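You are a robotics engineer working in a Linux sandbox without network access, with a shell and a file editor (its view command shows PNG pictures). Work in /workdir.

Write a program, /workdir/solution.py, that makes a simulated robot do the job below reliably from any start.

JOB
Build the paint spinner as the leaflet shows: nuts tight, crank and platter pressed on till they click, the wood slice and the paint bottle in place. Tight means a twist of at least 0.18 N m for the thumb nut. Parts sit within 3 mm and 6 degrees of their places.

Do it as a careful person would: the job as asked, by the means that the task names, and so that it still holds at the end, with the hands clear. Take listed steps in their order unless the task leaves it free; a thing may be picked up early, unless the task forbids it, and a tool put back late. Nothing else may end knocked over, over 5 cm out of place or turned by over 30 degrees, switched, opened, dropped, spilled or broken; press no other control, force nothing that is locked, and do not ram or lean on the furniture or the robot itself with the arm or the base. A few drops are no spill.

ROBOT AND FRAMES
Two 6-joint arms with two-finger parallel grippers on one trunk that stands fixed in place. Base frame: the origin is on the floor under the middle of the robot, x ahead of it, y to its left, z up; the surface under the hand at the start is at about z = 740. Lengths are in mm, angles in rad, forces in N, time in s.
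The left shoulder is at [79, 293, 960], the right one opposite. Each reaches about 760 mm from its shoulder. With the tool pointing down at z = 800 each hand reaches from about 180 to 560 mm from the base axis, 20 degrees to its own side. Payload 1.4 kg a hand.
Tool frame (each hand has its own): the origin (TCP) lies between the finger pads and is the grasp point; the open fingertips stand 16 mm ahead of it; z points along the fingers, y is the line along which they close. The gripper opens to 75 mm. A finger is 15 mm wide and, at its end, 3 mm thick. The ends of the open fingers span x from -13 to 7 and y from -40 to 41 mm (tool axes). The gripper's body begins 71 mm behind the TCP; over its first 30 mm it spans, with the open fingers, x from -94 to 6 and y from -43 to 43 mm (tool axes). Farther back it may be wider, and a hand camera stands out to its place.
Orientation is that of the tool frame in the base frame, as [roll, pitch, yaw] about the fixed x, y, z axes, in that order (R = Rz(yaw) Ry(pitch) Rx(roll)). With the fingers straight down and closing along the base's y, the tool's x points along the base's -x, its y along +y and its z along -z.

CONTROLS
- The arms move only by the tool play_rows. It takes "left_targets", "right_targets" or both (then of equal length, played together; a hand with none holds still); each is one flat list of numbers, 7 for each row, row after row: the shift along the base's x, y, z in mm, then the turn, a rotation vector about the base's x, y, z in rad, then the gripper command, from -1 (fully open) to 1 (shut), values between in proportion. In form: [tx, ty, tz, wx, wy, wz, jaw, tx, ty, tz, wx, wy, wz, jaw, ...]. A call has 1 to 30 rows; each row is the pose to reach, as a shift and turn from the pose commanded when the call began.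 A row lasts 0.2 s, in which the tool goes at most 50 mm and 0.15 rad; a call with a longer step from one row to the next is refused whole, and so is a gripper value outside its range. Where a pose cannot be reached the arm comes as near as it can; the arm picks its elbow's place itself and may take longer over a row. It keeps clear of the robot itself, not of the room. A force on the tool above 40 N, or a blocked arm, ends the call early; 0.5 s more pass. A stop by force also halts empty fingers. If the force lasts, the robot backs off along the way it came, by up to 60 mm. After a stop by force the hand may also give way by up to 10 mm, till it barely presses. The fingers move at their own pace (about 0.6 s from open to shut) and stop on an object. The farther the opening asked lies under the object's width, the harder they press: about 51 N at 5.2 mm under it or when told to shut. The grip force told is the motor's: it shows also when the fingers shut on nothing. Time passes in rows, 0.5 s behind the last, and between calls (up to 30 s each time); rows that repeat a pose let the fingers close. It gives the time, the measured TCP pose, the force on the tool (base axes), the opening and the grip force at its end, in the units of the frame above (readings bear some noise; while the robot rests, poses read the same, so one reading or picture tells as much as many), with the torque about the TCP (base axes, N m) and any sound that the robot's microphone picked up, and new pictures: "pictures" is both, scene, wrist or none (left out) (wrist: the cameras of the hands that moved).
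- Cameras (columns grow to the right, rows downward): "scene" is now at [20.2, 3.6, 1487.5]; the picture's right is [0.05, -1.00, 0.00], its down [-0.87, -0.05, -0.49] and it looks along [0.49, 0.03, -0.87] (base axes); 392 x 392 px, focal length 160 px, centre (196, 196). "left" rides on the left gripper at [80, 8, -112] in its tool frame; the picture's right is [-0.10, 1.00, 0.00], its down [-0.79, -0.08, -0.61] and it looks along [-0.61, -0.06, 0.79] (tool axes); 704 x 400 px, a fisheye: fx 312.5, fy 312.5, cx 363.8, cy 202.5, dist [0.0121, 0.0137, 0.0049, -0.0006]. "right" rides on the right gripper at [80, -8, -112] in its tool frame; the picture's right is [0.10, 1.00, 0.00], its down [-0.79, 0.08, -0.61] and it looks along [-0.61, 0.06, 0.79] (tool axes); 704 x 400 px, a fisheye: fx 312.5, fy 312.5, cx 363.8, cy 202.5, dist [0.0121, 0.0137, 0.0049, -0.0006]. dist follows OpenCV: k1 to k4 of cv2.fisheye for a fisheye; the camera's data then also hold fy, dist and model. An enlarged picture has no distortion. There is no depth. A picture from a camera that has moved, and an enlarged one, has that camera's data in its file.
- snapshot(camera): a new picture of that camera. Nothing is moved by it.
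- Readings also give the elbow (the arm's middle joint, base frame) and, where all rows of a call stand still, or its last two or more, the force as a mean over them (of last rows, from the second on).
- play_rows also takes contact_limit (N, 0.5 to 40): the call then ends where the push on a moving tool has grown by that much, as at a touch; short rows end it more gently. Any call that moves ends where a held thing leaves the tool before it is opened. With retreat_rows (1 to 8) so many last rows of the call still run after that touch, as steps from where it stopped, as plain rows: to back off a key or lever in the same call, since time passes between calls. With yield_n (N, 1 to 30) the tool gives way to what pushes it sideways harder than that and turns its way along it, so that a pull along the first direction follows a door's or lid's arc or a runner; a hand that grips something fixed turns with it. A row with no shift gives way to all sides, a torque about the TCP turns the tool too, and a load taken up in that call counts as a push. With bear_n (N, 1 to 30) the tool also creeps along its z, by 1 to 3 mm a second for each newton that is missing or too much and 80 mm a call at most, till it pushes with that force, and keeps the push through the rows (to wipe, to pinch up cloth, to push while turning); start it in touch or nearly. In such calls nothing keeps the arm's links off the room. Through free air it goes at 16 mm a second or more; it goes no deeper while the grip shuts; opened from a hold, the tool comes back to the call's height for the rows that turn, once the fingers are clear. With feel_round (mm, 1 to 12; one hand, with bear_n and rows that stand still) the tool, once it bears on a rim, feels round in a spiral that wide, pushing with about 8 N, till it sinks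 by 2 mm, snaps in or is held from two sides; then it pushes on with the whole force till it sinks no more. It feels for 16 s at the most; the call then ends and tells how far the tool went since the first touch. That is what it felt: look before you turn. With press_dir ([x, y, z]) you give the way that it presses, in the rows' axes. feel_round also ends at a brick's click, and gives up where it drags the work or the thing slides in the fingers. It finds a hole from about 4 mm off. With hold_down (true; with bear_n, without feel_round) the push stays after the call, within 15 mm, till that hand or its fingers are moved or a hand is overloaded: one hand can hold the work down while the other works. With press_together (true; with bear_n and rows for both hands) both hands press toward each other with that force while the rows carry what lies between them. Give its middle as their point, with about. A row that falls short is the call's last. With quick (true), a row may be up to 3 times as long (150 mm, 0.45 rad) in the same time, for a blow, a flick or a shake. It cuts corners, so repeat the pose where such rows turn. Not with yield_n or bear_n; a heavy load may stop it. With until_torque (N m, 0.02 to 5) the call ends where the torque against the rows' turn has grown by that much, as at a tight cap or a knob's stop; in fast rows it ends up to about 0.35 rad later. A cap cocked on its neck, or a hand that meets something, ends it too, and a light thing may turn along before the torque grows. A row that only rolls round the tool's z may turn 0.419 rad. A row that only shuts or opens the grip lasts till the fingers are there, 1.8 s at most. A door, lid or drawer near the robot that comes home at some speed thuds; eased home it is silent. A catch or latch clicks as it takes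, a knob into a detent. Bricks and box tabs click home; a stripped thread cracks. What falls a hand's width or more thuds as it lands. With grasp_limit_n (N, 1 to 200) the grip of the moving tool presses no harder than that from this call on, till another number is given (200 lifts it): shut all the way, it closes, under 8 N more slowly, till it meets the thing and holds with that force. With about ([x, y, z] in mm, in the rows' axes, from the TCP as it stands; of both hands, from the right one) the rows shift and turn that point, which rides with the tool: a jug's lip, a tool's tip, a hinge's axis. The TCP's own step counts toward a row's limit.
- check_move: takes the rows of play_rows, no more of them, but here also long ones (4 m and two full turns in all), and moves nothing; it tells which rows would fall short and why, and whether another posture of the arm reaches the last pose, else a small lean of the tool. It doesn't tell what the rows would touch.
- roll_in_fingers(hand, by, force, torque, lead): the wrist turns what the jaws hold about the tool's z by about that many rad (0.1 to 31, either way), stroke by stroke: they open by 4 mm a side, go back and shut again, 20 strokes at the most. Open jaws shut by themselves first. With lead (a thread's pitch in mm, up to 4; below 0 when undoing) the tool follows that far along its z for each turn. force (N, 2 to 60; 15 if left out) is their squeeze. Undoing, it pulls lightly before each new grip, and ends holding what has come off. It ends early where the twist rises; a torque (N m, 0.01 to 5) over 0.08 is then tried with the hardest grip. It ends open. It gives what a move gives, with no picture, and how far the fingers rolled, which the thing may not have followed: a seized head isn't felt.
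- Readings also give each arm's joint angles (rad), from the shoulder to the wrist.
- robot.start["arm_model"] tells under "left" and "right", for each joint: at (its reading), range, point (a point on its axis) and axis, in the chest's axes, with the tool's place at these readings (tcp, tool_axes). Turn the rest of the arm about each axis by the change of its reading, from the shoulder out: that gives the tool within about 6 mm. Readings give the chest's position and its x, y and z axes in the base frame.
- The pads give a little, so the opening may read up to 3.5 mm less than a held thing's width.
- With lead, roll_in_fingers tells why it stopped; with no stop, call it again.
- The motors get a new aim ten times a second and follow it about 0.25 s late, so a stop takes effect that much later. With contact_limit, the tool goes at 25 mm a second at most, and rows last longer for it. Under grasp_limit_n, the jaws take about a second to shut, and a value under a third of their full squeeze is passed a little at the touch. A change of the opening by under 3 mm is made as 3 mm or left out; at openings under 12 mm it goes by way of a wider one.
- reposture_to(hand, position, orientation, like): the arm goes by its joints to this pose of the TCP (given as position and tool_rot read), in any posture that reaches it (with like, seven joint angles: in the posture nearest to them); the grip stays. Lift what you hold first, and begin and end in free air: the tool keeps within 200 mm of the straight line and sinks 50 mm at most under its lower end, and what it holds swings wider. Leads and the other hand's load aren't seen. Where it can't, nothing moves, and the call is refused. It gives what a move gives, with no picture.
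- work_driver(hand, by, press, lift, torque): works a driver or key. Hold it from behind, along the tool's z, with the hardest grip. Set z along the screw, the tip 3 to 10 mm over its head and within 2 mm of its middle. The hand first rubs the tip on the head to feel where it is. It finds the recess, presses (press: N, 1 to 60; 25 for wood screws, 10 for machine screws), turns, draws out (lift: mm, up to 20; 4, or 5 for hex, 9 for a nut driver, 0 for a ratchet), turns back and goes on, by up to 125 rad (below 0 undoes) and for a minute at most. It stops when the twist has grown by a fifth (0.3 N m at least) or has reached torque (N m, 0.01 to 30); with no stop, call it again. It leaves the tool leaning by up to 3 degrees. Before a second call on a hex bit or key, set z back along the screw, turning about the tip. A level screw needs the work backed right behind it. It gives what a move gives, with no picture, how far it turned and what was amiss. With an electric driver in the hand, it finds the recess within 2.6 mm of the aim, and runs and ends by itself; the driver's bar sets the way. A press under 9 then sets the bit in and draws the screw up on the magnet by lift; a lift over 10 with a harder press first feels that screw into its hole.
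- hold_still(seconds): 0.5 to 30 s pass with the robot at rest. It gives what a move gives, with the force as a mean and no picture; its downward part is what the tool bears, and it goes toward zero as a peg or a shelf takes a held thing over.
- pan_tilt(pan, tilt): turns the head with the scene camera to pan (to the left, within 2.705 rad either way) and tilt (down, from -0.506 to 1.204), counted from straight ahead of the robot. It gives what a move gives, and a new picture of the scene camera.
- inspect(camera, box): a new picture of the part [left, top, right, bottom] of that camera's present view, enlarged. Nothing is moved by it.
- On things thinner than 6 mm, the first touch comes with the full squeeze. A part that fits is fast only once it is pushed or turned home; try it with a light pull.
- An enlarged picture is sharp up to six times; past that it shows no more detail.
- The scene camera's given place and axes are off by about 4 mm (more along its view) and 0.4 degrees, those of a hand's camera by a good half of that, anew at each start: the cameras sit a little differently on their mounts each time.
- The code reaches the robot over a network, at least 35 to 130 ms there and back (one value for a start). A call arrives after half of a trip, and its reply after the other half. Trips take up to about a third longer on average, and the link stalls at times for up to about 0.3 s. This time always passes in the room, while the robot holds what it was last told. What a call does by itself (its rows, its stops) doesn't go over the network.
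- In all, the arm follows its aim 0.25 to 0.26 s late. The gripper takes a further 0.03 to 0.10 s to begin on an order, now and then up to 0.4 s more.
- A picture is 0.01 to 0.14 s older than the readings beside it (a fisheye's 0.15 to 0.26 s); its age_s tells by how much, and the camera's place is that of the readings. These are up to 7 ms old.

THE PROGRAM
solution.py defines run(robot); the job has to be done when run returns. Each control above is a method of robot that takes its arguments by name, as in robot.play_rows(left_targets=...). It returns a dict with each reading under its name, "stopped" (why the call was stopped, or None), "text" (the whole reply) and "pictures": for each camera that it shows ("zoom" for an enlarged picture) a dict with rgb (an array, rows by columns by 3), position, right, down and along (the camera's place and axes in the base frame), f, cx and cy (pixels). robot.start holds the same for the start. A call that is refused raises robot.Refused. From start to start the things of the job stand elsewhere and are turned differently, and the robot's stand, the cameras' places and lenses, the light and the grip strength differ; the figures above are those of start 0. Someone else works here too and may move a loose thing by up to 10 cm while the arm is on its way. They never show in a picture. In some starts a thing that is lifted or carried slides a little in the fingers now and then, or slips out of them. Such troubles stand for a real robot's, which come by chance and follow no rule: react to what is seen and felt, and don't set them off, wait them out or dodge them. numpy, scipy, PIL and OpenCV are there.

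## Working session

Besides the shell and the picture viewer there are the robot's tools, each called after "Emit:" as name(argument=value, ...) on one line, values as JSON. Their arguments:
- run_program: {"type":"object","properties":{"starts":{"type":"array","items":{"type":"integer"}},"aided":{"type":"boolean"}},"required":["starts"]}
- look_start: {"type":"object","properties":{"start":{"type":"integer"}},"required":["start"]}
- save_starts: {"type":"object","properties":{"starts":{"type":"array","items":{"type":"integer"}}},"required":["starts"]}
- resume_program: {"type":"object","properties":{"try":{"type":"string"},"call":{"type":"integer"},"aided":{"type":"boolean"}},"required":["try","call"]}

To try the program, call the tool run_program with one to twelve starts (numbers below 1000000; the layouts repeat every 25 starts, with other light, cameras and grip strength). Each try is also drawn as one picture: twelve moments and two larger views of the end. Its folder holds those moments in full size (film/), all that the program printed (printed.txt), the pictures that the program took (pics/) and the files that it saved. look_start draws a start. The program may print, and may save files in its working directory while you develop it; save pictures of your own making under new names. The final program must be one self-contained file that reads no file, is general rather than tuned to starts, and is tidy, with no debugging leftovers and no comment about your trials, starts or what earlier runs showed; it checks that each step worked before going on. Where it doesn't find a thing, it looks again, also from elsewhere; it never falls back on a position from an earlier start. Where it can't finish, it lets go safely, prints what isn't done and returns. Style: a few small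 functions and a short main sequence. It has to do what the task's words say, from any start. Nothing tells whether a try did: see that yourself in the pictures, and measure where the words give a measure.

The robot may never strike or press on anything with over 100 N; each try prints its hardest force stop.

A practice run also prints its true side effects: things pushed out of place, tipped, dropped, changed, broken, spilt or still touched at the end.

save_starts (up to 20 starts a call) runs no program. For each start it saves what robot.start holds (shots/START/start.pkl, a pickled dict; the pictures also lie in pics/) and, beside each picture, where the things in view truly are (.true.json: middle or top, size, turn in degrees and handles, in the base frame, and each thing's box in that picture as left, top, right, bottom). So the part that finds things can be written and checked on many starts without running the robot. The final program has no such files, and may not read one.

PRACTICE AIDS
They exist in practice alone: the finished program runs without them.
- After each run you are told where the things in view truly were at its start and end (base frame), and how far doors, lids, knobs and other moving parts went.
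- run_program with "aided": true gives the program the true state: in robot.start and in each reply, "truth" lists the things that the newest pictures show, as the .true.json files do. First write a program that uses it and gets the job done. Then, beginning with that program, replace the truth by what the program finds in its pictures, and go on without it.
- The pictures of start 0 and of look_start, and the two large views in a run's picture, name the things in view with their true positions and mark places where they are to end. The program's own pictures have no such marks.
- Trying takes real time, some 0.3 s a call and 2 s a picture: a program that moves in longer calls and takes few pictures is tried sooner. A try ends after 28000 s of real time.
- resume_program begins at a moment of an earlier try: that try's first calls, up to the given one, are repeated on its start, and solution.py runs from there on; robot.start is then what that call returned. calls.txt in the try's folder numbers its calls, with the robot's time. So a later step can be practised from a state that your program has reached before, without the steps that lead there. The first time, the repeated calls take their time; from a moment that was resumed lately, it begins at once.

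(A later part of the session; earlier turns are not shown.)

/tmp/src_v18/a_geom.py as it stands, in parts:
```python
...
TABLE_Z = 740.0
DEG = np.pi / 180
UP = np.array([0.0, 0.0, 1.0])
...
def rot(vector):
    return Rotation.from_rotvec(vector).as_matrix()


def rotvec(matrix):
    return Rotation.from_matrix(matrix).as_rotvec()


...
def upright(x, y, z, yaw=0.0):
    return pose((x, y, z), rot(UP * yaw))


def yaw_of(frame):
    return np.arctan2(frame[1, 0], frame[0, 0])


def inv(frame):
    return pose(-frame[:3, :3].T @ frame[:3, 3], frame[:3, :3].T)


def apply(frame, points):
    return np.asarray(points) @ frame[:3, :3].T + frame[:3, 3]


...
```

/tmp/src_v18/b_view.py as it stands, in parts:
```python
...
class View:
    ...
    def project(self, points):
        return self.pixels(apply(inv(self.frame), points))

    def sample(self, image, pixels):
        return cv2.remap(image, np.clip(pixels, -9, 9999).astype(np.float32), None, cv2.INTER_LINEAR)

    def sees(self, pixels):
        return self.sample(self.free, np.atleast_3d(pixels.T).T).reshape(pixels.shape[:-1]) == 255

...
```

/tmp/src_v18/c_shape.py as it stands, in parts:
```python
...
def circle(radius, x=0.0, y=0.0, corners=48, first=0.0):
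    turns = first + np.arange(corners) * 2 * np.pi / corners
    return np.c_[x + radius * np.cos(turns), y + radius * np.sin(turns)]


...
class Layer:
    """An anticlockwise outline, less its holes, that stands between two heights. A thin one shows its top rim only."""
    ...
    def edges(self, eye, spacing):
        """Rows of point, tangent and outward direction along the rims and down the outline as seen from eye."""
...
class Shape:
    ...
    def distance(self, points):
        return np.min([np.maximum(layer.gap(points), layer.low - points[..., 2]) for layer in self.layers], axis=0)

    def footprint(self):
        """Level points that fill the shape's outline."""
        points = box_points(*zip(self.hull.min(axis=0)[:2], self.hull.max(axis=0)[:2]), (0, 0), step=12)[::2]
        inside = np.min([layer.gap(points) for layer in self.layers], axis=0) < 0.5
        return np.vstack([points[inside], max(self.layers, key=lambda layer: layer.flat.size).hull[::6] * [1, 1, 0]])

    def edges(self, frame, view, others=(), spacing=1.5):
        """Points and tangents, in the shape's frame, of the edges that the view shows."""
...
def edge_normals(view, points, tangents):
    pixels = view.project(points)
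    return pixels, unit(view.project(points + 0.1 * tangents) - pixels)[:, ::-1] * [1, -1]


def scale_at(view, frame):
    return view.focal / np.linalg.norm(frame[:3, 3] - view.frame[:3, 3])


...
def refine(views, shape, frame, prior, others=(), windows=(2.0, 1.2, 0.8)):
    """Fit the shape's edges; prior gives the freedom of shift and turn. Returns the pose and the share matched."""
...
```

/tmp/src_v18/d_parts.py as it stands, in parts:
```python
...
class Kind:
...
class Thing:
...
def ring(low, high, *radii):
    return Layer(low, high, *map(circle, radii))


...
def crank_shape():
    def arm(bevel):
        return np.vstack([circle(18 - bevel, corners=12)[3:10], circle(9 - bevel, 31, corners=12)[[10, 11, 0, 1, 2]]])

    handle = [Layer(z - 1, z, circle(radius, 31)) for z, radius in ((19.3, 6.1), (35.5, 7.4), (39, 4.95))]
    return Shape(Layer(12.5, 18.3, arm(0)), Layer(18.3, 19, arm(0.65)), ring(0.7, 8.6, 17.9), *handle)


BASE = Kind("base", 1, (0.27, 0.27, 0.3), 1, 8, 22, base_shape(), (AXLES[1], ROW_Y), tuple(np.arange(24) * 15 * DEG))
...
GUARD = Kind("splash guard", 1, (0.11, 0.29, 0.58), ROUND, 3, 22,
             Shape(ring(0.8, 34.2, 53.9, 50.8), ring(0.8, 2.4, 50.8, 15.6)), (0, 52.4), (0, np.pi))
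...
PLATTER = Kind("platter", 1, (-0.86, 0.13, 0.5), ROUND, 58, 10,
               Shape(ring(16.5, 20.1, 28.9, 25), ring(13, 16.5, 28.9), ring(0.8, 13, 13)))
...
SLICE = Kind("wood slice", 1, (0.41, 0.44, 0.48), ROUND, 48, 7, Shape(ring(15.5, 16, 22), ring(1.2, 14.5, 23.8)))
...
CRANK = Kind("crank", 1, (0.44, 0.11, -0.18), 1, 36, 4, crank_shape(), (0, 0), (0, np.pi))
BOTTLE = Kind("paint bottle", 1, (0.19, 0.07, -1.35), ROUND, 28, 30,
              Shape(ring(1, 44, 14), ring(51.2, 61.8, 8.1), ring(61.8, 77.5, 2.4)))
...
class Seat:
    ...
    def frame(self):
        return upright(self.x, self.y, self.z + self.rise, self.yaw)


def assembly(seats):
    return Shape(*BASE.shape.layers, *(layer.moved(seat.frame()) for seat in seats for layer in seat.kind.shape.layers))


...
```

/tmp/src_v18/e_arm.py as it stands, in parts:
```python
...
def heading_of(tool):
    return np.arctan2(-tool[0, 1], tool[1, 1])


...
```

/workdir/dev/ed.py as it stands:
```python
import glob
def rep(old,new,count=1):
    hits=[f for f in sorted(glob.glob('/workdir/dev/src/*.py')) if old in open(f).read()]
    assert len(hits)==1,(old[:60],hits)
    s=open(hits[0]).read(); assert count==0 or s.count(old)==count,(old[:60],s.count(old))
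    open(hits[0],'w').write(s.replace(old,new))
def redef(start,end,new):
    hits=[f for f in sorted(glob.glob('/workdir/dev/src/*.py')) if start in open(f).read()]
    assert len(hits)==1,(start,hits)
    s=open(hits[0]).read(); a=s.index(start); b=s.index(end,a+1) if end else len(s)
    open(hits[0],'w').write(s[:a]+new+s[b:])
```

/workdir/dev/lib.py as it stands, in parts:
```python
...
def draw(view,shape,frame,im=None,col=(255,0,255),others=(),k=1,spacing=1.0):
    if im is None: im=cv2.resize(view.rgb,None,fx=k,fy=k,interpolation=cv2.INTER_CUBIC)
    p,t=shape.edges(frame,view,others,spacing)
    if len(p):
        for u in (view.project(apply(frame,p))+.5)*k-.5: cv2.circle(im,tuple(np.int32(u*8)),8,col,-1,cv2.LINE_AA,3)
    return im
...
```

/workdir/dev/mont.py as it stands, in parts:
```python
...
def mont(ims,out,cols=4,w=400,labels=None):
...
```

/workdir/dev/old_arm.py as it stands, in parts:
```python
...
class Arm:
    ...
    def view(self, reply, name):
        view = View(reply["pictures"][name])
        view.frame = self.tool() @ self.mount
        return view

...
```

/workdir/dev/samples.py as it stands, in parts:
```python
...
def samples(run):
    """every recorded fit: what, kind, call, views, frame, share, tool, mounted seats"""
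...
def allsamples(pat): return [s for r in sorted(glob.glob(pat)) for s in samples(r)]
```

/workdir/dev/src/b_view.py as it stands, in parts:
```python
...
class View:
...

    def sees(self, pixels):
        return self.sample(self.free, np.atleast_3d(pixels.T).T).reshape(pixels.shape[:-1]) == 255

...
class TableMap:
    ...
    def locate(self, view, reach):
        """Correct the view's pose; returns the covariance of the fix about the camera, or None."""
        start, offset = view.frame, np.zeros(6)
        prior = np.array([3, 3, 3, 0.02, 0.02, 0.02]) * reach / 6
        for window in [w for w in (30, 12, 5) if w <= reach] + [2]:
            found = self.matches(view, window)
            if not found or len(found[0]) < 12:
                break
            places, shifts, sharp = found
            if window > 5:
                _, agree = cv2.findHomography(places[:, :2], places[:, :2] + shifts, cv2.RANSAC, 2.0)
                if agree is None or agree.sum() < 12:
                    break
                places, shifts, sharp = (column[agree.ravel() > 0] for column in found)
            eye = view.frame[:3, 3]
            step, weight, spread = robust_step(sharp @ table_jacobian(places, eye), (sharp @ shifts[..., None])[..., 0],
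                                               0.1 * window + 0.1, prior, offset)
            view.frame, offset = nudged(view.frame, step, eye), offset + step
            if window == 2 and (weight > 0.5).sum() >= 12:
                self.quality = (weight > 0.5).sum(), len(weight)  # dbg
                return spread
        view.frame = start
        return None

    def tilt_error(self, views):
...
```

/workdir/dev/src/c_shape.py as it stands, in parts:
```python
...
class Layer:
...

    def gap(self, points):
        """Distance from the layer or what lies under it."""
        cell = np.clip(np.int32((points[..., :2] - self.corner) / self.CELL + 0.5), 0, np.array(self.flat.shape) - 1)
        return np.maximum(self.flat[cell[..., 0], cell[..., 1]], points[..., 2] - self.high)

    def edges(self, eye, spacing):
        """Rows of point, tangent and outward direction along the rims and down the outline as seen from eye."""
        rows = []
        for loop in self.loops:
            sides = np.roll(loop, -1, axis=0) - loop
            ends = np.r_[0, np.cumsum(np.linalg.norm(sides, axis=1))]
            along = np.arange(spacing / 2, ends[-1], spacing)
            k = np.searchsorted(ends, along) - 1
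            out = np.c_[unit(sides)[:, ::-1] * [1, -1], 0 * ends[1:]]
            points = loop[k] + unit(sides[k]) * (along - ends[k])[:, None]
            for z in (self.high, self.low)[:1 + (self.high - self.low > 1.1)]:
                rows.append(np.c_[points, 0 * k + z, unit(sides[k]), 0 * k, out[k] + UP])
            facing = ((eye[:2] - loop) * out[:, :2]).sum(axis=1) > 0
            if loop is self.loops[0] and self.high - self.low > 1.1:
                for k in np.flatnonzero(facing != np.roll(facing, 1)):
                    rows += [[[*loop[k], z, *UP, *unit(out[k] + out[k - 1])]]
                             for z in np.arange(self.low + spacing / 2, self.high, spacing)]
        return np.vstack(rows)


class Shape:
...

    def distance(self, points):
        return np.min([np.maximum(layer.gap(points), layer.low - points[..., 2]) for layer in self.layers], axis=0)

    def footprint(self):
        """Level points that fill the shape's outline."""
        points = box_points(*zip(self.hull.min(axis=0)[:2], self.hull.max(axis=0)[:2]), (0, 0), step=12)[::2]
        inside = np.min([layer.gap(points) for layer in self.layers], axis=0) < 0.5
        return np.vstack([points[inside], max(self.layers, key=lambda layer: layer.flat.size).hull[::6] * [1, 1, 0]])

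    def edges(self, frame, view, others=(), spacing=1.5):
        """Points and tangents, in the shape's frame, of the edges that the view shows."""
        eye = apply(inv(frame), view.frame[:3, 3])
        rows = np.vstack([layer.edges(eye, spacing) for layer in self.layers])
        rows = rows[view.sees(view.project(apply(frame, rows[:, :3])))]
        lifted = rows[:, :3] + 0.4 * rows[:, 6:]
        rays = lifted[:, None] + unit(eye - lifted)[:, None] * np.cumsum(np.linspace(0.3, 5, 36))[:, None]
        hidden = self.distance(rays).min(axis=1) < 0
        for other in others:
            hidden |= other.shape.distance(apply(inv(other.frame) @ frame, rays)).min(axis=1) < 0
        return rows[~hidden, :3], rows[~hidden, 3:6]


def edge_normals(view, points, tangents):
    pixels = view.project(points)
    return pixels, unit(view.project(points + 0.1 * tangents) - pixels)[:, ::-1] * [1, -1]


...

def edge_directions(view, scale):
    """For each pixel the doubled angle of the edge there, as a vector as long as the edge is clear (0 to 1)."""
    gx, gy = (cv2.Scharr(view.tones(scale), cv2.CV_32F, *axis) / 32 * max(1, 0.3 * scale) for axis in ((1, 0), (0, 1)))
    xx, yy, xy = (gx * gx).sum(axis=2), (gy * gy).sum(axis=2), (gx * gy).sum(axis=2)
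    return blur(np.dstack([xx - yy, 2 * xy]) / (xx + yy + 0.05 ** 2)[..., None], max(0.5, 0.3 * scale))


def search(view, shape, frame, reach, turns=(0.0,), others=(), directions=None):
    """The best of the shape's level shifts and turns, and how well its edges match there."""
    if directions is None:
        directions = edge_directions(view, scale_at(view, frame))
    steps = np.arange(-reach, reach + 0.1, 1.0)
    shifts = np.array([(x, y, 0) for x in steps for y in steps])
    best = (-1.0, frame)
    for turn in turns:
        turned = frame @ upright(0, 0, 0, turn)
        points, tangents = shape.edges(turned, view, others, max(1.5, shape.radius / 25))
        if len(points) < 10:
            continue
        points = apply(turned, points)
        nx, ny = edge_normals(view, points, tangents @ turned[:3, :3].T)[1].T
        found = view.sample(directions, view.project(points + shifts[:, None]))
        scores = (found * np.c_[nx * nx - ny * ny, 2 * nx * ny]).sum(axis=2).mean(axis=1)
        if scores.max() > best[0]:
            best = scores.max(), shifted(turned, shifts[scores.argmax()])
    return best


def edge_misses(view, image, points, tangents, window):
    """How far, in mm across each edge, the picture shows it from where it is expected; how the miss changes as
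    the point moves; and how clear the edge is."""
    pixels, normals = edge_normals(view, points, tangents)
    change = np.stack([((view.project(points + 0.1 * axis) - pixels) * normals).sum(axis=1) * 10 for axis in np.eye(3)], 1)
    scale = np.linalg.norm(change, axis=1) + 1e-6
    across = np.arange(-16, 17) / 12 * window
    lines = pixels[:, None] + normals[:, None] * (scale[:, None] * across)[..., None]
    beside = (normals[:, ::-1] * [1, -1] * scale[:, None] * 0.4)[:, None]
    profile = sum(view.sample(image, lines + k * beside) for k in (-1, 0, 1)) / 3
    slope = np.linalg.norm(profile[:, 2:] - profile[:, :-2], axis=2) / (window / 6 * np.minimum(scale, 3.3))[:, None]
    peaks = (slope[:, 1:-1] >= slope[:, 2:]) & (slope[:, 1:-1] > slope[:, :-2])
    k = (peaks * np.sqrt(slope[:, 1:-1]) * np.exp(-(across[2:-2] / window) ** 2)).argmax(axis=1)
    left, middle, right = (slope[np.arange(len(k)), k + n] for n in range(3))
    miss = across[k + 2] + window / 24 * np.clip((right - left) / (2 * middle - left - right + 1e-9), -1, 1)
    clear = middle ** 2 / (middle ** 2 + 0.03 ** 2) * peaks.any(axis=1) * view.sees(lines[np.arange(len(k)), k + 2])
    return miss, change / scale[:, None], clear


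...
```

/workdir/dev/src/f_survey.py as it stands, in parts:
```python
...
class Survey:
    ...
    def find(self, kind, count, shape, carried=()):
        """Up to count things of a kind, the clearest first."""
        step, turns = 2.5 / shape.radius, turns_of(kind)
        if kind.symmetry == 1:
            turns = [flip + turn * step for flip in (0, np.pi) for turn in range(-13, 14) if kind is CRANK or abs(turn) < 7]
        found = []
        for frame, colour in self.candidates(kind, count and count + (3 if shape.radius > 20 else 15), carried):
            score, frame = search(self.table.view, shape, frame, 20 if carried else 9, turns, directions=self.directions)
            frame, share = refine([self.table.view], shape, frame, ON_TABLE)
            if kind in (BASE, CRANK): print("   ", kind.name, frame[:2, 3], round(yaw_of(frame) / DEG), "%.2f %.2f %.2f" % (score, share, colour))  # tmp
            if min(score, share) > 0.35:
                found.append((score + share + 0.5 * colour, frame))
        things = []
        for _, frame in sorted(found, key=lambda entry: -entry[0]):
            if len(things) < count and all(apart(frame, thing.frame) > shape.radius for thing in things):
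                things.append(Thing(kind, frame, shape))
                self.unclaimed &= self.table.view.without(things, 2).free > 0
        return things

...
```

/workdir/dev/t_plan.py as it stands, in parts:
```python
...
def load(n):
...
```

```bash
cd /workdir; cat > /tmp/e.py <<'E'
exec(open('/workdir/dev/ed.py').read())
rep('''            if kind in (BASE, CRANK): print("   ", kind.name, frame[:2, 3], round(yaw_of(frame) / DEG), "%.2f %.2f %.2f" % (score, share, colour))  # tmp
            if min(score, share) > 0.35:
                found.append((score + share + 0.5 * colour, frame))
''','''            if min(score, share) > 0.35:
                found.append((score + share + 0.5 * colour, frame))
            if kind is BASE and score > 0.55:
                break
''')
rep("count and count + (3 if shape.radius > 20 else 15), carried)","count and count + (3 if 20 < shape.radius < 150 else 12), carried)")
redef('''    def gap(self, points):''','''    def edges(self, eye, spacing):''','''    def level_gap(self, points):
        cell = np.clip(np.int32((points[..., :2] - self.corner) / self.CELL + 0.5), 0, np.array(self.flat.shape) - 1)
        return self.flat[cell[..., 0], cell[..., 1]]

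    def gap(self, points):
        """Distance from the layer or what lies under it."""
        return np.maximum(self.level_gap(points), points[..., 2] - self.high)

    def hides(self, points, eye, margin):
        heights = np.linspace(self.low, self.high, int((self.high - self.low) / 1.2) + 2)
        part = (heights - points[:, 2:]) / (eye[2] - points[:, 2:])
        crossings = points[:, None, :2] + part[..., None] * (eye - points)[:, None, :2]
        return ((self.level_gap(crossings) < margin) & (part > 0) & (part < 1)).any(axis=1)

''')
redef('''    def distance(self, points):''','''    def footprint(self):''','''    def hides(self, frame, points, eye, margin):
        """Which of these points the shape, at this pose, hides from the eye."""
        points, eye = apply(inv(frame), points), apply(inv(frame), eye)
        return np.any([layer.hides(points, eye, margin) for layer in self.layers], axis=0)

''')
redef('''        eye = apply(inv(frame), view.frame[:3, 3])
        rows = np.vstack([layer.edges''','''def edge_normals''','''        eye = view.frame[:3, 3]
        rows = np.vstack([layer.edges(apply(inv(frame), eye), spacing) for layer in self.layers])
        rows = rows[view.sees(view.project(apply(frame, rows[:, :3])))]
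        rows = rows[~self.hides(frame, apply(frame, rows[:, :3] + 0.4 * rows[:, 6:]), eye, 0)]
        for other in others:
            rows = rows[~other.shape.hides(other.frame, apply(frame, rows[:, :3] + 1.2 * rows[:, 6:]), eye, 0.8)]
        return rows[:, :3], rows[:, 3:6]


''')
rep('''def edge_misses(view''','''def evidence(view, shape, frame, others=()):
    """How well the picture's edges run like the shape's (up to 1), taken over those of the direction that fits worst."""
    points, tangents = shape.edges(frame, view, others)
    if len(points) < 12:
        return 0.0
    pixels, normals = edge_normals(view, apply(frame, points), tangents @ frame[:3, :3].T)
    scores = (view.sample(edge_directions(view, scale_at(view, frame)), pixels[None])[0] * doubled(normals)).sum(axis=1)
    return np.linalg.eigvals(np.linalg.solve(normals.T @ normals + np.eye(2), normals.T * scores @ normals)).real.min()


def edge_misses(view''')
rep('''        nx, ny = edge_normals(view, points, tangents @ turned[:3, :3].T)[1].T
        found = view.sample(directions, view.project(points + shifts[:, None]))
        scores = (found * np.c_[nx * nx - ny * ny, 2 * nx * ny]).sum(axis=2).mean(axis=1)
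''','''        _, normals = edge_normals(view, points, tangents @ turned[:3, :3].T)
        scores = (view.sample(directions, view.project(points + shifts[:, None])) * doubled(normals)).sum(axis=2).mean(axis=1)
''')
rep('''def edge_directions(view''','''def doubled(normals):
    x, y = normals.T
    return np.c_[x * x - y * y, 2 * x * y]


def edge_directions(view''')
rep('''    def sees(self, pixels):
''','''    def sees(self, pixels):
''')
E
python3 /tmp/e.py; grep -n "\.distance(" dev/src/*.py; cat > /tmp/a.py <<'E'
exec(open('dev/samples.py').read())
import collections
S=allsamples('runs/018*'); R=collections.defaultdict(list); print(len(S))
out=[]
for i,s in enumerate(S):
    if i%2!=int(sys.argv[1]): continue
    V,T,grip=s['make'](); k=s['kind']; others=[]; shape=k.shape
    same=[q for q in S if q['run']==s['run'] and q['call']==s['call'] and q is not s]
    if k is BASE:
        shape=assembly(s['mounted']()); others=[Thing(None,q['frame'],q['kind'].shape) for q in same if q['what']=='grasp']
    if s['what'] in('SEATED','ABSENT'):
        others=[Thing(None,q['frame'],BASE.shape) for q in same if q['kind'] is BASE]
    e=[evidence(v,shape,s['frame'],others) for v in V]
    out.append((s['run'],s['call'],s['what'],k.name,s['share'],*e,bool(others and k is BASE) and [q['kind'].name for q in same if q['what']=='grasp'][0]))
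pickle.dump(out,open('/tmp/ev%s.pkl'%sys.argv[1],'wb'))
E
time (python3 /tmp/a.py 0 & python3 /tmp/a.py 1; wait)
cat > /tmp/b.py <<'E'
import pickle,collections,numpy as np
np.set_printoptions(precision=2,suppress=True,linewidth=170)
O=pickle.load(open('/tmp/ev0.pkl','rb'))+pickle.load(open('/tmp/ev1.pkl','rb')); R=collections.defaultdict(list)
for o in O: R[o[2],o[3],o[-1]].append(o)
for k in sorted(R,key=str):
    a=np.array([o[5:7] for o in R[k]]); print(k,len(a),'wide',np.sort(a[:,0])[:4],'%.2f %.2f'%(np.median(a[:,0]),a[:,0].max()),'zoom',np.sort(a[:,1])[:3],'%.2f %.2f'%(np.median(a[:,1]),a[:,1].max()))
E
python3 /tmp/b.py
```

```text
1933
1933
('ABSENT', 'medium gear', False) 8 wide [-0.09 -0.08 -0.06 -0.06] -0.06 0.11 zoom [-0.05 -0.03 -0.03] -0.02 0.13
('ABSENT', 'platter', False) 6 wide [-0.    0.01  0.01  0.07] 0.04 0.09 zoom [-0.02 -0.02 -0.01] 0.01 0.03
('ABSENT', 'small gear', False) 8 wide [-0.13 -0.1  -0.07 -0.05] -0.04 0.00 zoom [-0.1  -0.02 -0.01] -0.00 0.07
('ABSENT', 'washer', False) 16 wide [-0.19 -0.14 -0.13 -0.12] 0.00 0.10 zoom [-0.11 -0.04 -0.  ] 0.00 0.00
('ABSENT', 'wood slice', False) 6 wide [0.09 0.21 0.29 0.3 ] 0.30 0.41 zoom [0.05 0.13 0.16] 0.18 0.25
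('SEATED', 'cover', False) 9 wide [0.13 0.44 0.5  0.55] 0.55 0.61 zoom [0.09 0.43 0.46] 0.50 0.61
('SEATED', 'crank', False) 23 wide [-0.03 -0.02 -0.01 -0.  ] 0.56 0.69 zoom [-0.01  0.    0.  ] 0.55 0.65
('SEATED', 'large gear', False) 8 wide [0.58 0.59 0.6  0.6 ] 0.60 0.61 zoom [0.64 0.64 0.64] 0.66 0.70
('SEATED', 'medium gear', False) 9 wide [-0.    0.34  0.51  0.51] 0.52 0.57 zoom [-0.01  0.48  0.53] 0.53 0.58
('SEATED', 'paint bottle', False) 5 wide [0.33 0.33 0.34 0.36] 0.34 0.40 zoom [0.22 0.22 0.23] 0.23 0.24
('SEATED', 'platter', False) 18 wide [0.59 0.63 0.66 0.67] 0.70 0.75 zoom [0.48 0.54 0.59] 0.65 0.70
('SEATED', 'sleeve', False) 16 wide [0.55 0.59 0.6  0.62] 0.68 0.80 zoom [0.51 0.53 0.56] 0.62 0.70
('SEATED', 'small gear', False) 8 wide [0.52 0.53 0.55 0.56] 0.56 0.63 zoom [0.52 0.53 0.54] 0.54 0.63
('SEATED', 'splash guard', False) 6 wide [0.64 0.69 0.74 0.78] 0.76 0.82 zoom [0.51 0.6  0.62] 0.62 0.66
('SEATED', 'thumb nut', False) 129 wide [0.6  0.61 0.62 0.62] 0.72 0.85 zoom [0.55 0.55 0.6 ] 0.68 0.79
('SEATED', 'washer', False) 24 wide [0.51 0.54 0.56 0.59] 0.64 0.70 zoom [0.54 0.55 0.57] 0.60 0.64
('SEATED', 'wood slice', False) 5 wide [0.8  0.8  0.83 0.86] 0.83 0.87 zoom [0.61 0.63 0.68] 0.68 0.72
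('grasp', 'cover', False) 46 wide [0.23 0.23 0.24 0.25] 0.63 0.78 zoom [0.2 0.2 0.2] 0.68 0.79
('grasp', 'crank', False) 91 wide [0.3  0.33 0.33 0.33] 0.40 0.54 zoom [0.34 0.34 0.34] 0.39 0.51
('grasp', 'large gear', False) 20 wide [0.5  0.54 0.6  0.61] 0.62 0.66 zoom [0.52 0.58 0.63] 0.65 0.69
('grasp', 'medium gear', False) 23 wide [0.49 0.55 0.55 0.55] 0.60 0.68 zoom [0.43 0.46 0.46] 0.57 0.60
('grasp', 'paint bottle', False) 15 wide [0.09 0.14 0.17 0.21] 0.33 0.40 zoom [0.09 0.13 0.15] 0.30 0.33
('grasp', 'platter', False) 38 wide [0.58 0.59 0.59 0.59] 0.63 0.68 zoom [0.51 0.57 0.58] 0.65 0.68
('grasp', 'sleeve', False) 47 wide [0.43 0.45 0.46 0.46] 0.57 0.68 zoom [0.36 0.39 0.39] 0.49 0.60
('grasp', 'small gear', False) 19 wide [0.46 0.48 0.51 0.51] 0.58 0.64 zoom [0.51 0.52 0.52] 0.55 0.61
('grasp', 'splash guard', False) 26 wide [0.58 0.61 0.62 0.63] 0.73 0.81 zoom [0.49 0.49 0.5 ] 0.55 0.66
('grasp', 'thumb nut', False) 40 wide [0.44 0.45 0.45 0.49] 0.62 0.74 zoom [0.49 0.5  0.51] 0.56 0.69
('grasp', 'washer', False) 60 wide [0.19 0.26 0.28 0.28] 0.47 0.71 zoom [0.19 0.29 0.36] 0.48 0.57
('grasp', 'wood slice', False) 25 wide [0.54 0.56 0.58 0.59] 0.63 0.82 zoom [0.54 0.54 0.57] 0.61 0.69
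('see', 'base', 'cover') 41 wide [0.43 0.43 0.44 0.45] 0.53 0.66 zoom [0.31 0.37 0.42] 0.57 0.69
('see', 'base', 'crank') 82 wide [0.19 0.24 0.27 0.3 ] 0.42 0.71 zoom [0.16 0.17 0.21] 0.30 0.59
('see', 'base', 'large gear') 18 wide [0.66 0.67 0.67 0.68] 0.69 0.74 zoom [0.46 0.48 0.48] 0.52 0.60
('see', 'base', 'medium gear') 22 wide [0.6  0.62 0.64 0.64] 0.66 0.72 zoom [0.43 0.44 0.52] 0.56 0.64
('see', 'base', 'paint bottle') 15 wide [0.4  0.4  0.4  0.41] 0.45 0.49 zoom [0.37 0.38 0.38] 0.45 0.52
('see', 'base', 'platter') 37 wide [0.38 0.57 0.59 0.6 ] 0.63 0.75 zoom [0.22 0.24 0.27] 0.46 0.65
('see', 'base', 'sleeve') 44 wide [0.53 0.55 0.55 0.55] 0.65 0.71 zoom [0.35 0.38 0.39] 0.53 0.69
('see', 'base', 'small gear') 19 wide [0.57 0.59 0.61 0.61] 0.62 0.64 zoom [0.38 0.4  0.42] 0.45 0.60
('see', 'base', 'splash guard') 25 wide [0.47 0.47 0.48 0.48] 0.58 0.78 zoom [0.14 0.45 0.49] 0.53 0.67
('see', 'base', 'thumb nut') 37 wide [0.46 0.46 0.48 0.5 ] 0.63 0.72 zoom [0.16 0.18 0.23] 0.54 0.68
('see', 'base', 'washer') 58 wide [0.49 0.5  0.57 0.59] 0.67 0.79 zoom [0.11 0.12 0.17] 0.34 0.50
('see', 'base', 'wood slice') 24 wide [0.54 0.54 0.54 0.56] 0.59 0.73 zoom [0.21 0.22 0.23] 0.36 0.65
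('see', 'base', False) 292 wide [0.19 0.21 0.22 0.22] 0.60 0.76 zoom [0.   0.05 0.06] 0.34 0.67
('see', 'cover', False) 44 wide [0.14 0.23 0.23 0.24] 0.77 0.87 zoom [0.17 0.2  0.22] 0.72 0.82
('see', 'crank', False) 55 wide [-0.01  0.3   0.31  0.37] 0.44 0.59 zoom [-0.    0.38  0.38] 0.47 0.58
('see', 'large gear', False) 32 wide [0.42 0.45 0.53 0.54] 0.62 0.66 zoom [0.53 0.57 0.61] 0.68 0.70
('see', 'medium gear', False) 31 wide [0.45 0.48 0.49 0.49] 0.56 0.62 zoom [0.42 0.45 0.45] 0.54 0.59
('see', 'paint bottle', False) 15 wide [0.29 0.32 0.33 0.33] 0.44 0.50 zoom [0.3  0.31 0.31] 0.37 0.43
('see', 'platter', False) 22 wide [0.57 0.58 0.59 0.62] 0.71 0.78 zoom [0.47 0.55 0.57] 0.65 0.71
('see', 'sleeve', False) 60 wide [0.28 0.31 0.33 0.36] 0.63 0.78 zoom [0.31 0.32 0.32] 0.57 0.68
('see', 'small gear', False) 24 wide [0.47 0.48 0.49 0.5 ] 0.52 0.63 zoom [0.52 0.54 0.54] 0.59 0.64
('see', 'splash guard', False) 22 wide [0.61 0.62 0.63 0.63] 0.76 0.87 zoom [0.45 0.54 0.54] 0.62 0.70
('see', 'thumb nut', False) 60 wide [0.38 0.39 0.39 0.41] 0.61 0.83 zoom [0.47 0.48 0.48] 0.61 0.73
('see', 'washer', False) 81 wide [-0.01  0.23  0.32  0.35] 0.73 0.87 zoom [-0.    0.26  0.38] 0.62 0.75
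('see', 'wood slice', False) 19 wide [0.53 0.54 0.58 0.59] 0.69 0.76 zoom [0.49 0.51 0.53] 0.57 0.62
real	3m24.943s
user	6m17.798s
sys	0m24.912s
```

```bash
cd /workdir; cat > /tmp/b.py <<'E'
import pickle,collections,numpy as np
O=sorted(pickle.load(open('/tmp/ev0.pkl','rb'))+pickle.load(open('/tmp/ev1.pkl','rb')),key=lambda o:(o[3],o[0],o[1]))
last=None
for o in O:
    if o[2]!='ABSENT' and max(o[5:7])<(0.45 if o[3]=='cover' else 0.3):
        if (o[0],o[3])!=last: print('\n',o[3],o[0],end=': ')
        last=o[0],o[3]; print(o[1],o[2],'%.2f %.2f %.2f'%o[4:7],end=' | ')
E
python3 /tmp/b.py
```

```text
 base 100: 391 see 0.60 0.24 0.21 | 922 see 0.61 0.23 0.18 | 
 base 103: 594 see 0.72 0.22 0.26 | 
 base 106: 446 see 0.74 0.21 0.22 | 
 base 109: 459 see 0.70 0.25 0.26 | 
 base 110: 529 see 0.63 0.27 0.25 | 
 base 112: 412 see 0.71 0.19 0.23 | 1256 see 0.64 0.19 0.16 | 1261 see 0.66 0.27 0.30 | 
 base 115: 406 see 0.75 0.22 0.25 | 
 cover 100: 391 SEATED 0.64 0.44 0.43 | 
 cover 103: 568 grasp 0.50 0.31 0.34 | 
 cover 110: 367 see 0.45 0.14 0.17 | 372 see 0.48 0.28 0.24 | 377 see 0.48 0.27 0.24 | 381 grasp 0.45 0.30 0.26 | 388 grasp 0.48 0.28 0.25 | 397 grasp 0.47 0.29 0.25 | 402 grasp 0.47 0.29 0.24 | 411 grasp 0.45 0.27 0.23 | 415 grasp 0.49 0.28 0.24 | 425 grasp 0.51 0.27 0.21 | 430 grasp 0.50 0.26 0.22 | 439 grasp 0.51 0.26 0.21 | 444 grasp 0.50 0.24 0.20 | 448 grasp 0.51 0.25 0.20 | 458 grasp 0.51 0.23 0.20 | 465 see 0.48 0.27 0.24 | 483 SEATED 0.32 0.13 0.09 | 
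 cover 112: 18 see 0.53 0.25 0.22 | 23 see 0.49 0.24 0.24 | 28 see 0.45 0.23 0.24 | 32 grasp 0.45 0.23 0.22 | 39 see 0.37 0.23 0.20 | 
 crank 100: 838 SEATED 0.23 -0.00 0.01 | 
 crank 107: 779 see 0.34 -0.01 -0.00 | 
 crank 112: 891 SEATED 0.20 -0.03 -0.01 | 1004 SEATED 0.21 -0.02 0.00 | 1123 SEATED 0.21 0.00 0.00 | 1233 SEATED 0.20 -0.01 0.01 | 
 medium gear 103: 332 SEATED 0.34 -0.00 -0.01 | 
 paint bottle 115: 1084 grasp 0.61 0.09 0.09 | 1089 grasp 0.63 0.21 0.18 | 1093 grasp 0.62 0.14 0.15 | 1102 grasp 0.62 0.17 0.13 | 1106 grasp 0.63 0.24 0.21 | 1112 grasp 0.65 0.22 0.20 | 
 washer 100: 65 see 0.20 -0.01 -0.00 | 
 washer 103: 179 see 0.79 0.23 0.26 | 183 grasp 0.77 0.19 0.19 | 
 washer 110: 154 grasp 0.72 0.29 0.29 | 
```

```bash
cd /workdir; python3 - <<'E'
import json,glob
for f in glob.glob('shots/0/pics/*scene*.true.json')+glob.glob('shots/1/pics/*scene*.true.json'):
    for t in json.load(open(f))['things']: print(t['name'],t.get('size'),t['centre'],t.get('yaw'))
    break
E
cat > /tmp/a.py <<'E'
exec(open('dev/samples.py').read())
S=[s for s in allsamples('runs/018*') if s['kind'] is CRANK and s['share']>.4]
P=[s for s in S if s['what']=='see'][::9][:4]+[s for s in S if s['what']=='SEATED'][::5][:2]+[s for s in S if s['what']=='grasp'][::45][:2]
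ims=[]
for s in P:
    V,T,g=s['make'](); v=V[1]; px=v.project(apply(s['frame'],CRANK.shape.hull)); c=(px.min(0)+px.max(0))/2; h=(px.max(0)-px.min(0)).max()/2+10
    im=cv2.resize(v.rgb,None,fx=2,fy=2,interpolation=cv2.INTER_CUBIC); im=draw(v,CRANK.shape,s['frame'],im,(0,0,255),k=2)
    ims.append(cv2.getRectSubPix(im,(int(4*h),int(4*h)),tuple(map(float,2*c))))
mont(ims,'/tmp/o.png',4,390,[s['what']+s['run'] for s in P])
E
python3 /tmp/a.py
```

```text
spinner base [280.0, 134.0, 61.0] [520.0, 37.0, 770.0] 61.0
thick washer [22.0, 22.0, 8.0] [249.0, 21.0, 744.0] 109.0
large gear [90.0, 90.0, 38.0] [464.0, 450.0, 759.0] -47.0
thick washer [22.0, 22.0, 8.0] [631.0, 250.0, 744.0] -103.0
medium gear [54.0, 55.0, 21.0] [490.0, 245.0, 750.0] -15.0
thick washer [22.0, 22.0, 8.0] [662.0, 420.0, 744.0] 92.0
small gear [41.0, 39.0, 38.0] [319.0, 221.0, 759.0] -11.0
spacer sleeve [18.0, 18.0, 22.0] [245.0, 187.0, 751.0] 36.0
spacer sleeve [18.0, 18.0, 22.0] [390.0, 352.0, 751.0] -115.0
gear cover [272.0, 42.0, 12.0] [327.0, 42.0, 746.0] -97.0
splash guard [108.0, 108.0, 35.0] [458.0, -355.0, 757.0] -13.0
bare wood slice [48.0, 48.0, 16.0] [469.0, -168.0, 748.0] -17.0
paint dropper bottle [28.0, 28.0, 78.0] [379.0, -237.0, 779.0] 15.0
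thumb nut [26.0, 26.0, 13.0] [310.0, -211.0, 746.0] -124.0
thumb nut [26.0, 26.0, 13.0] [278.0, -296.0, 746.0] 29.0
crank [58.0, 36.0, 39.0] [555.0, -209.0, 759.0] 112.0
```

View /tmp/o.png

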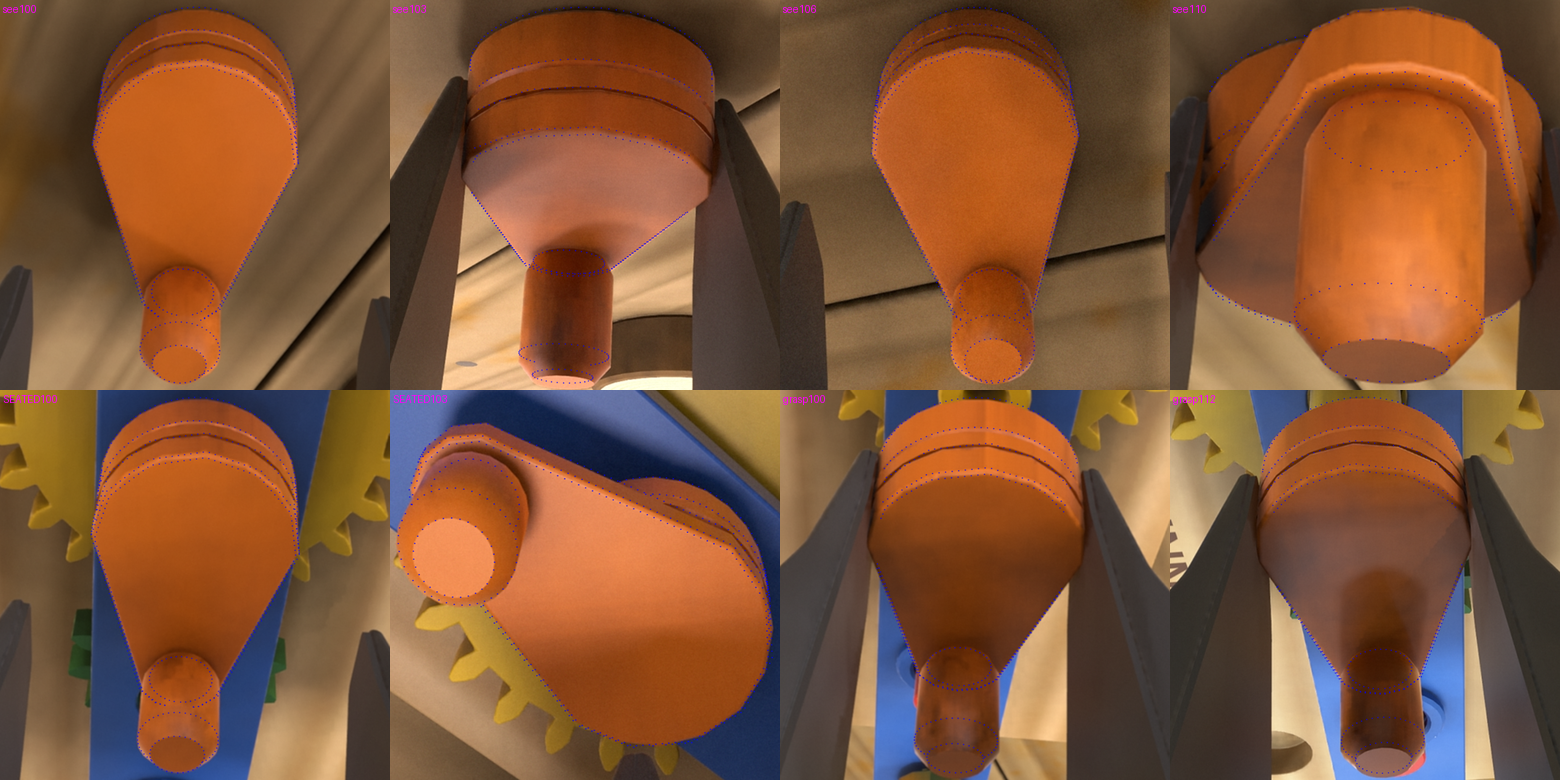

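```bash
cd /workdir; cat > /tmp/a.py <<'E'
exec(open('dev/samples.py').read())
S=[s for s in allsamples('runs/018*') if s['kind'] is CRANK and s['share']>.4 and s['what']=='see']
G=[]
for s in S[int(sys.argv[1])::2]:
    V,T,g=s['make'](); f=s['frame']; G.append([V[1],upright(*f[:2,3],TABLE_Z,yaw_of(f))])
HARD=(2,2,1e-3,1e-4,1e-4,.05)
def make(R,r,L,low,top,bev,br,bl,bh,k0,k1,z1,k2,z2):
    def arm(b): return np.vstack([circle(R-b,corners=12)[3:10],circle(r-b,L,corners=12)[[10,11,0,1,2]]])
    handle=[Layer(z-1,z,circle(q,L)) for z,q in ((top+.3,k0),(z1,k1),(z2,k2))]
    return Shape(Layer(low,top-bev,arm(0)),Layer(top-bev,top,arm(bev)),ring(bl,bh,br),*handle)
p=dict(R=18,r=9,L=31,low=12.5,top=19,bev=.65,br=17.9,bl=.7,bh=8.6,k0=6.1,k1=7.4,z1=35.5,k2=4.95,z2=39)
def score(p,upd=False):
    sh=make(**p); o=[]
    for g in G:
        f,s=refine([g[0]],sh,g[1],HARD,(),(0.6,0.4)); o.append(s)
        if upd: g[1]=f
    return np.mean(o)
for g in G: g[1]=refine([g[0]],make(**p),g[1],HARD)[0]
best=score(p,True); print(len(G),best)
for d in (.4,.2,.1):
    for k in p:
        for sg in (1,-1):
            moved=False
            while True:
                q=dict(p); q[k]+=sg*d; s=score(q)
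                if s>best+0.001: best,p,moved=s,q,True
                else: break
            if moved: break
    best=score(p,True); print('%.3f'%best,{k:round(v,2) for k,v in p.items()},flush=True)
E
time (python3 /tmp/a.py 0 & python3 /tmp/a.py 1; wait)
```

```text
27 0.5798536754945345
0.666 {'R': 18, 'r': 8.6, 'L': 31.4, 'low': 12.5, 'top': 18.6, 'bev': 0.25, 'br': 17.9, 'bl': 1.5, 'bh': 8.6, 'k0': 6.5, 'k1': 7.4, 'z1': 35.1, 'k2': 4.95, 'z2': 39}
27 0.5649742712874302
0.659 {'R': 18, 'r': 8.6, 'L': 31.4, 'low': 12.5, 'top': 18.6, 'bev': 0.65, 'br': 17.9, 'bl': 1.5, 'bh': 8.6, 'k0': 6.1, 'k1': 7.4, 'z1': 35.1, 'k2': 4.95, 'z2': 39}
0.667 {'R': 18, 'r': 8.8, 'L': 31.4, 'low': 12.5, 'top': 18.6, 'bev': 0.65, 'br': 17.9, 'bl': 1.5, 'bh': 8.6, 'k0': 6.1, 'k1': 7.4, 'z1': 35.1, 'k2': 4.95, 'z2': 39}
0.690 {'R': 18, 'r': 8.4, 'L': 31.4, 'low': 12.5, 'top': 18.4, 'bev': 0.05, 'br': 17.9, 'bl': 1.5, 'bh': 8.8, 'k0': 6.5, 'k1': 7.4, 'z1': 35.1, 'k2': 4.95, 'z2': 39.2}
0.676 {'R': 18, 'r': 8.8, 'L': 31.4, 'low': 12.6, 'top': 18.5, 'bev': 0.55, 'br': 17.9, 'bl': 1.4, 'bh': 8.6, 'k0': 6.1, 'k1': 7.4, 'z1': 35.1, 'k2': 4.95, 'z2': 39}
0.700 {'R': 18, 'r': 8.4, 'L': 31.4, 'low': 12.5, 'top': 18.3, 'bev': 0.05, 'br': 17.9, 'bl': 1.6, 'bh': 8.8, 'k0': 6.4, 'k1': 7.4, 'z1': 35.1, 'k2': 4.95, 'z2': 39.2}
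real	0m50.753s
user	1m34.220s
sys	0m0.669s
```

```bash
cd /workdir; cat > /tmp/e.py <<'E'
exec(open('/workdir/dev/ed.py').read())
redef('''def crank_shape():''','''BASE = Kind(''','''def crank_shape():
    arm = np.vstack([circle(18, corners=12)[3:10], circle(8.5, 31.5, corners=12)[[10, 11, 0, 1, 2]]])
    handle = [Layer(z - 1, z, circle(radius, 31.5)) for z, radius in ((18.7, 6.4), (35.1, 7.4), (39.1, 4.95))]
    return Shape(Layer(12.5, 18.4, arm), ring(1.5, 8.7, 17.9), *handle)


''')
E
python3 /tmp/e.py; cat > /tmp/a.py <<'E'
exec(open('dev/samples.py').read())
import collections
S=allsamples('runs/018*'); R=collections.defaultdict(list)
HARD=(2,2,1e-3,1e-4,1e-4,.05); FREE=(2,2,2,.03,.03,.05)
for s in S:
    k=s['kind']
    if s['what']!='see' or k is BASE or s['share']<.5: continue
    V,T,g=s['make']()
    if not g: continue
    f=s['frame']; f=upright(*f[:2,3],TABLE_Z,yaw_of(f))
    a,sa=refine(V[1:],k.shape,f,HARD,(),(1,.8,.6,.6)); b,sb=refine(V[1:],k.shape,a,FREE,(),(.8,.6,.6,.6))
    H=rot(-UP*heading_of(T)); R[k.name].append(np.r_[H@(b-a)[:3,3],H@rotvec(b[:3,:3]@a[:3,:3].T)/DEG,sa,sb])
for k,v in R.items(): print('%14s'%k,len(v),np.median(v,0),np.std(v,0))
E
python3 /tmp/a.py
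```

```text
        washer 26 [-0.07 -0.    0.08 -0.06 -0.1   0.07  0.85  0.87] [0.21 0.02 0.29 0.17 0.24 0.31 0.04 0.04]
    large gear 10 [ 0.1  -0.02 -0.26 -0.02  0.17 -0.01  0.77  0.81] [0.19 0.02 0.25 0.11 0.18 0.04 0.04 0.02]
   medium gear 10 [-0.29  0.01  0.41 -0.05  0.04 -0.01  0.73  0.76] [0.4  0.09 0.17 0.34 0.22 0.18 0.06 0.02]
    small gear 8 [-0.12 -0.01  0.13 -0.02  0.07 -0.01  0.78  0.79] [0.23 0.04 0.23 0.17 0.14 0.09 0.02 0.02]
        sleeve 19 [-0.03  0.08  0.    0.1   0.32  0.05  0.84  0.87] [0.93 0.09 0.46 0.27 0.22 0.34 0.08 0.06]
         cover 11 [-0.12 -0.01  0.33 -0.28 -0.03  0.    0.77  0.8 ] [0.21 0.11 0.47 0.33 0.2  0.07 0.1  0.09]
     thumb nut 19 [-0.32 -0.01  0.36 -0.01  0.29  0.01  0.83  0.87] [0.37 0.04 0.33 0.16 0.48 0.16 0.06 0.05]
         crank 15 [ 0.2   0.01 -0.31  0.06  0.04  0.01  0.66  0.69] [0.37 0.09 0.23 0.15 0.33 0.14 0.05 0.03]
  splash guard 6 [-0.43  0.32  0.51 -0.35  0.16 -0.45  0.4   0.57] [0.29 0.33 0.24 0.52 0.31 0.39 0.1  0.12]
       platter 7 [ 0.39 -0.03 -0.39 -0.35 -0.33  0.04  0.63  0.67] [0.28 0.15 0.28 0.46 0.21 0.52 0.07 0.08]
    wood slice 6 [-1.47 -0.12  1.03 -0.07  1.1   0.4   0.54  0.69] [0.63 0.09 0.3  0.23 0.77 0.5  0.04 0.03]
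  paint bottle 5 [-0.07 -0.1  -0.09 -0.24  0.68  0.88  0.61  0.66] [0.37 0.07 0.33 0.12 0.29 0.59 0.04 0.03]
```

```bash
cd /workdir; cat > dev/refit.py <<'E'
exec(open('dev/samples.py').read())
HARD=(2,2,1e-3,1e-4,1e-4,.05)
def refit(kind,make,p,every=1,steps=(.4,.2,.1)):
    S=[s for s in allsamples('runs/018*') if s['kind'] is kind and s['share']>.5 and s['what']=='see'][::every]; G=[]
    for s in S:
        V,T,g=s['make'](); f=s['frame']; G.append([V[1],upright(*f[:2,3],TABLE_Z,yaw_of(f))])
    def score(p,upd=False):
        sh=make(**p); o=[]
        for g in G:
            f,s=refine([g[0]],sh,g[1],HARD,(),(0.6,0.4)); o.append(s)
            if upd: g[1]=f
        return np.mean(o)
    for g in G: g[1]=refine([g[0]],make(**p),g[1],HARD)[0]
    best=score(p,True); print(kind.name,len(G),best)
    for d in steps:
        for k in p:
            for sg in (1,-1):
                moved=False
                while True:
                    q=dict(p); q[k]+=sg*d; s=score(q)
                    if s>best+0.002: best,p,moved=s,q,True
                    else: break
                if moved: break
        best=score(p,True)
    print(kind.name,'%.3f'%best,{k:round(v,2) for k,v in p.items()},flush=True)
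    ims=[]; sh=make(**p)
    for v,f in G[::max(1,len(G)//4)][:4]:
        px=v.project(apply(f,sh.hull)); c=(px.min(0)+px.max(0))/2; h=(px.max(0)-px.min(0)).max()/2+10
        im=draw(v,sh,f,None,(0,0,255),k=2); ims.append(cv2.getRectSubPix(im,(int(4*h),int(4*h)),tuple(map(float,2*c))))
    return ims
E
cat > /tmp/a.py <<'E'
exec(open('dev/refit.py').read())
ims=refit(SLICE,lambda r,z,R,lo,hi:Shape(ring(z-.5,z,r),ring(lo,hi,R)),dict(r=22,z=16,R=23.8,lo=1.2,hi=14.5))
ims+=refit(PLATTER,lambda R,r,top,mid,lo,f,fl:Shape(ring(mid,top,R,r),ring(lo,mid,R),ring(fl,lo,f)),dict(R=28.9,r=25,top=20.1,mid=16.5,lo=13,f=13,fl=.8))
mont(ims,'/tmp/o.png',4,390,['']*8)
E
cat > /tmp/b.py <<'E'
exec(open('dev/refit.py').read())
ims=refit(GUARD,lambda R,r,top,lo,fl,h:Shape(ring(lo,top,R,r),ring(.8,fl,r,h)),dict(R=53.9,r=50.8,top=34.2,lo=.8,fl=2.4,h=15.6))
ims+=refit(BOTTLE,lambda R,lo,hi,r,l2,h2,t,h3:Shape(ring(lo,hi,R),ring(l2,h2,r),ring(h2,h3,t)),dict(R=14,lo=1,hi=44,r=8.1,l2=51.2,h2=61.8,t=2.4,h3=77.5))
mont(ims,'/tmp/o2.png',4,390,['']*8)
E
python3 /tmp/a.py & python3 /tmp/b.py; wait
```

```text
wood slice 19 0.5653538106549095
wood slice 0.833 {'r': 21.9, 'z': 16.1, 'R': 24.0, 'lo': 0.8, 'hi': 14.9}
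splash guard 21 0.5755511242806595
splash guard 0.664 {'R': 54.0, 'r': 50.8, 'top': 34.6, 'lo': 1.0, 'fl': 2.6, 'h': 15.6}
platter 21 0.616310322223846
platter 0.792 {'R': 28.9, 'r': 24.8, 'top': 20.5, 'mid': 16.5, 'lo': 13.5, 'f': 13, 'fl': 0.8}
paint bottle 15 0.6569847576407556
paint bottle 0.726 {'R': 14.1, 'lo': 1.1, 'hi': 43.7, 'r': 8.1, 'l2': 51.6, 'h2': 61.8, 't': 1.6, 'h3': 77.5}
```

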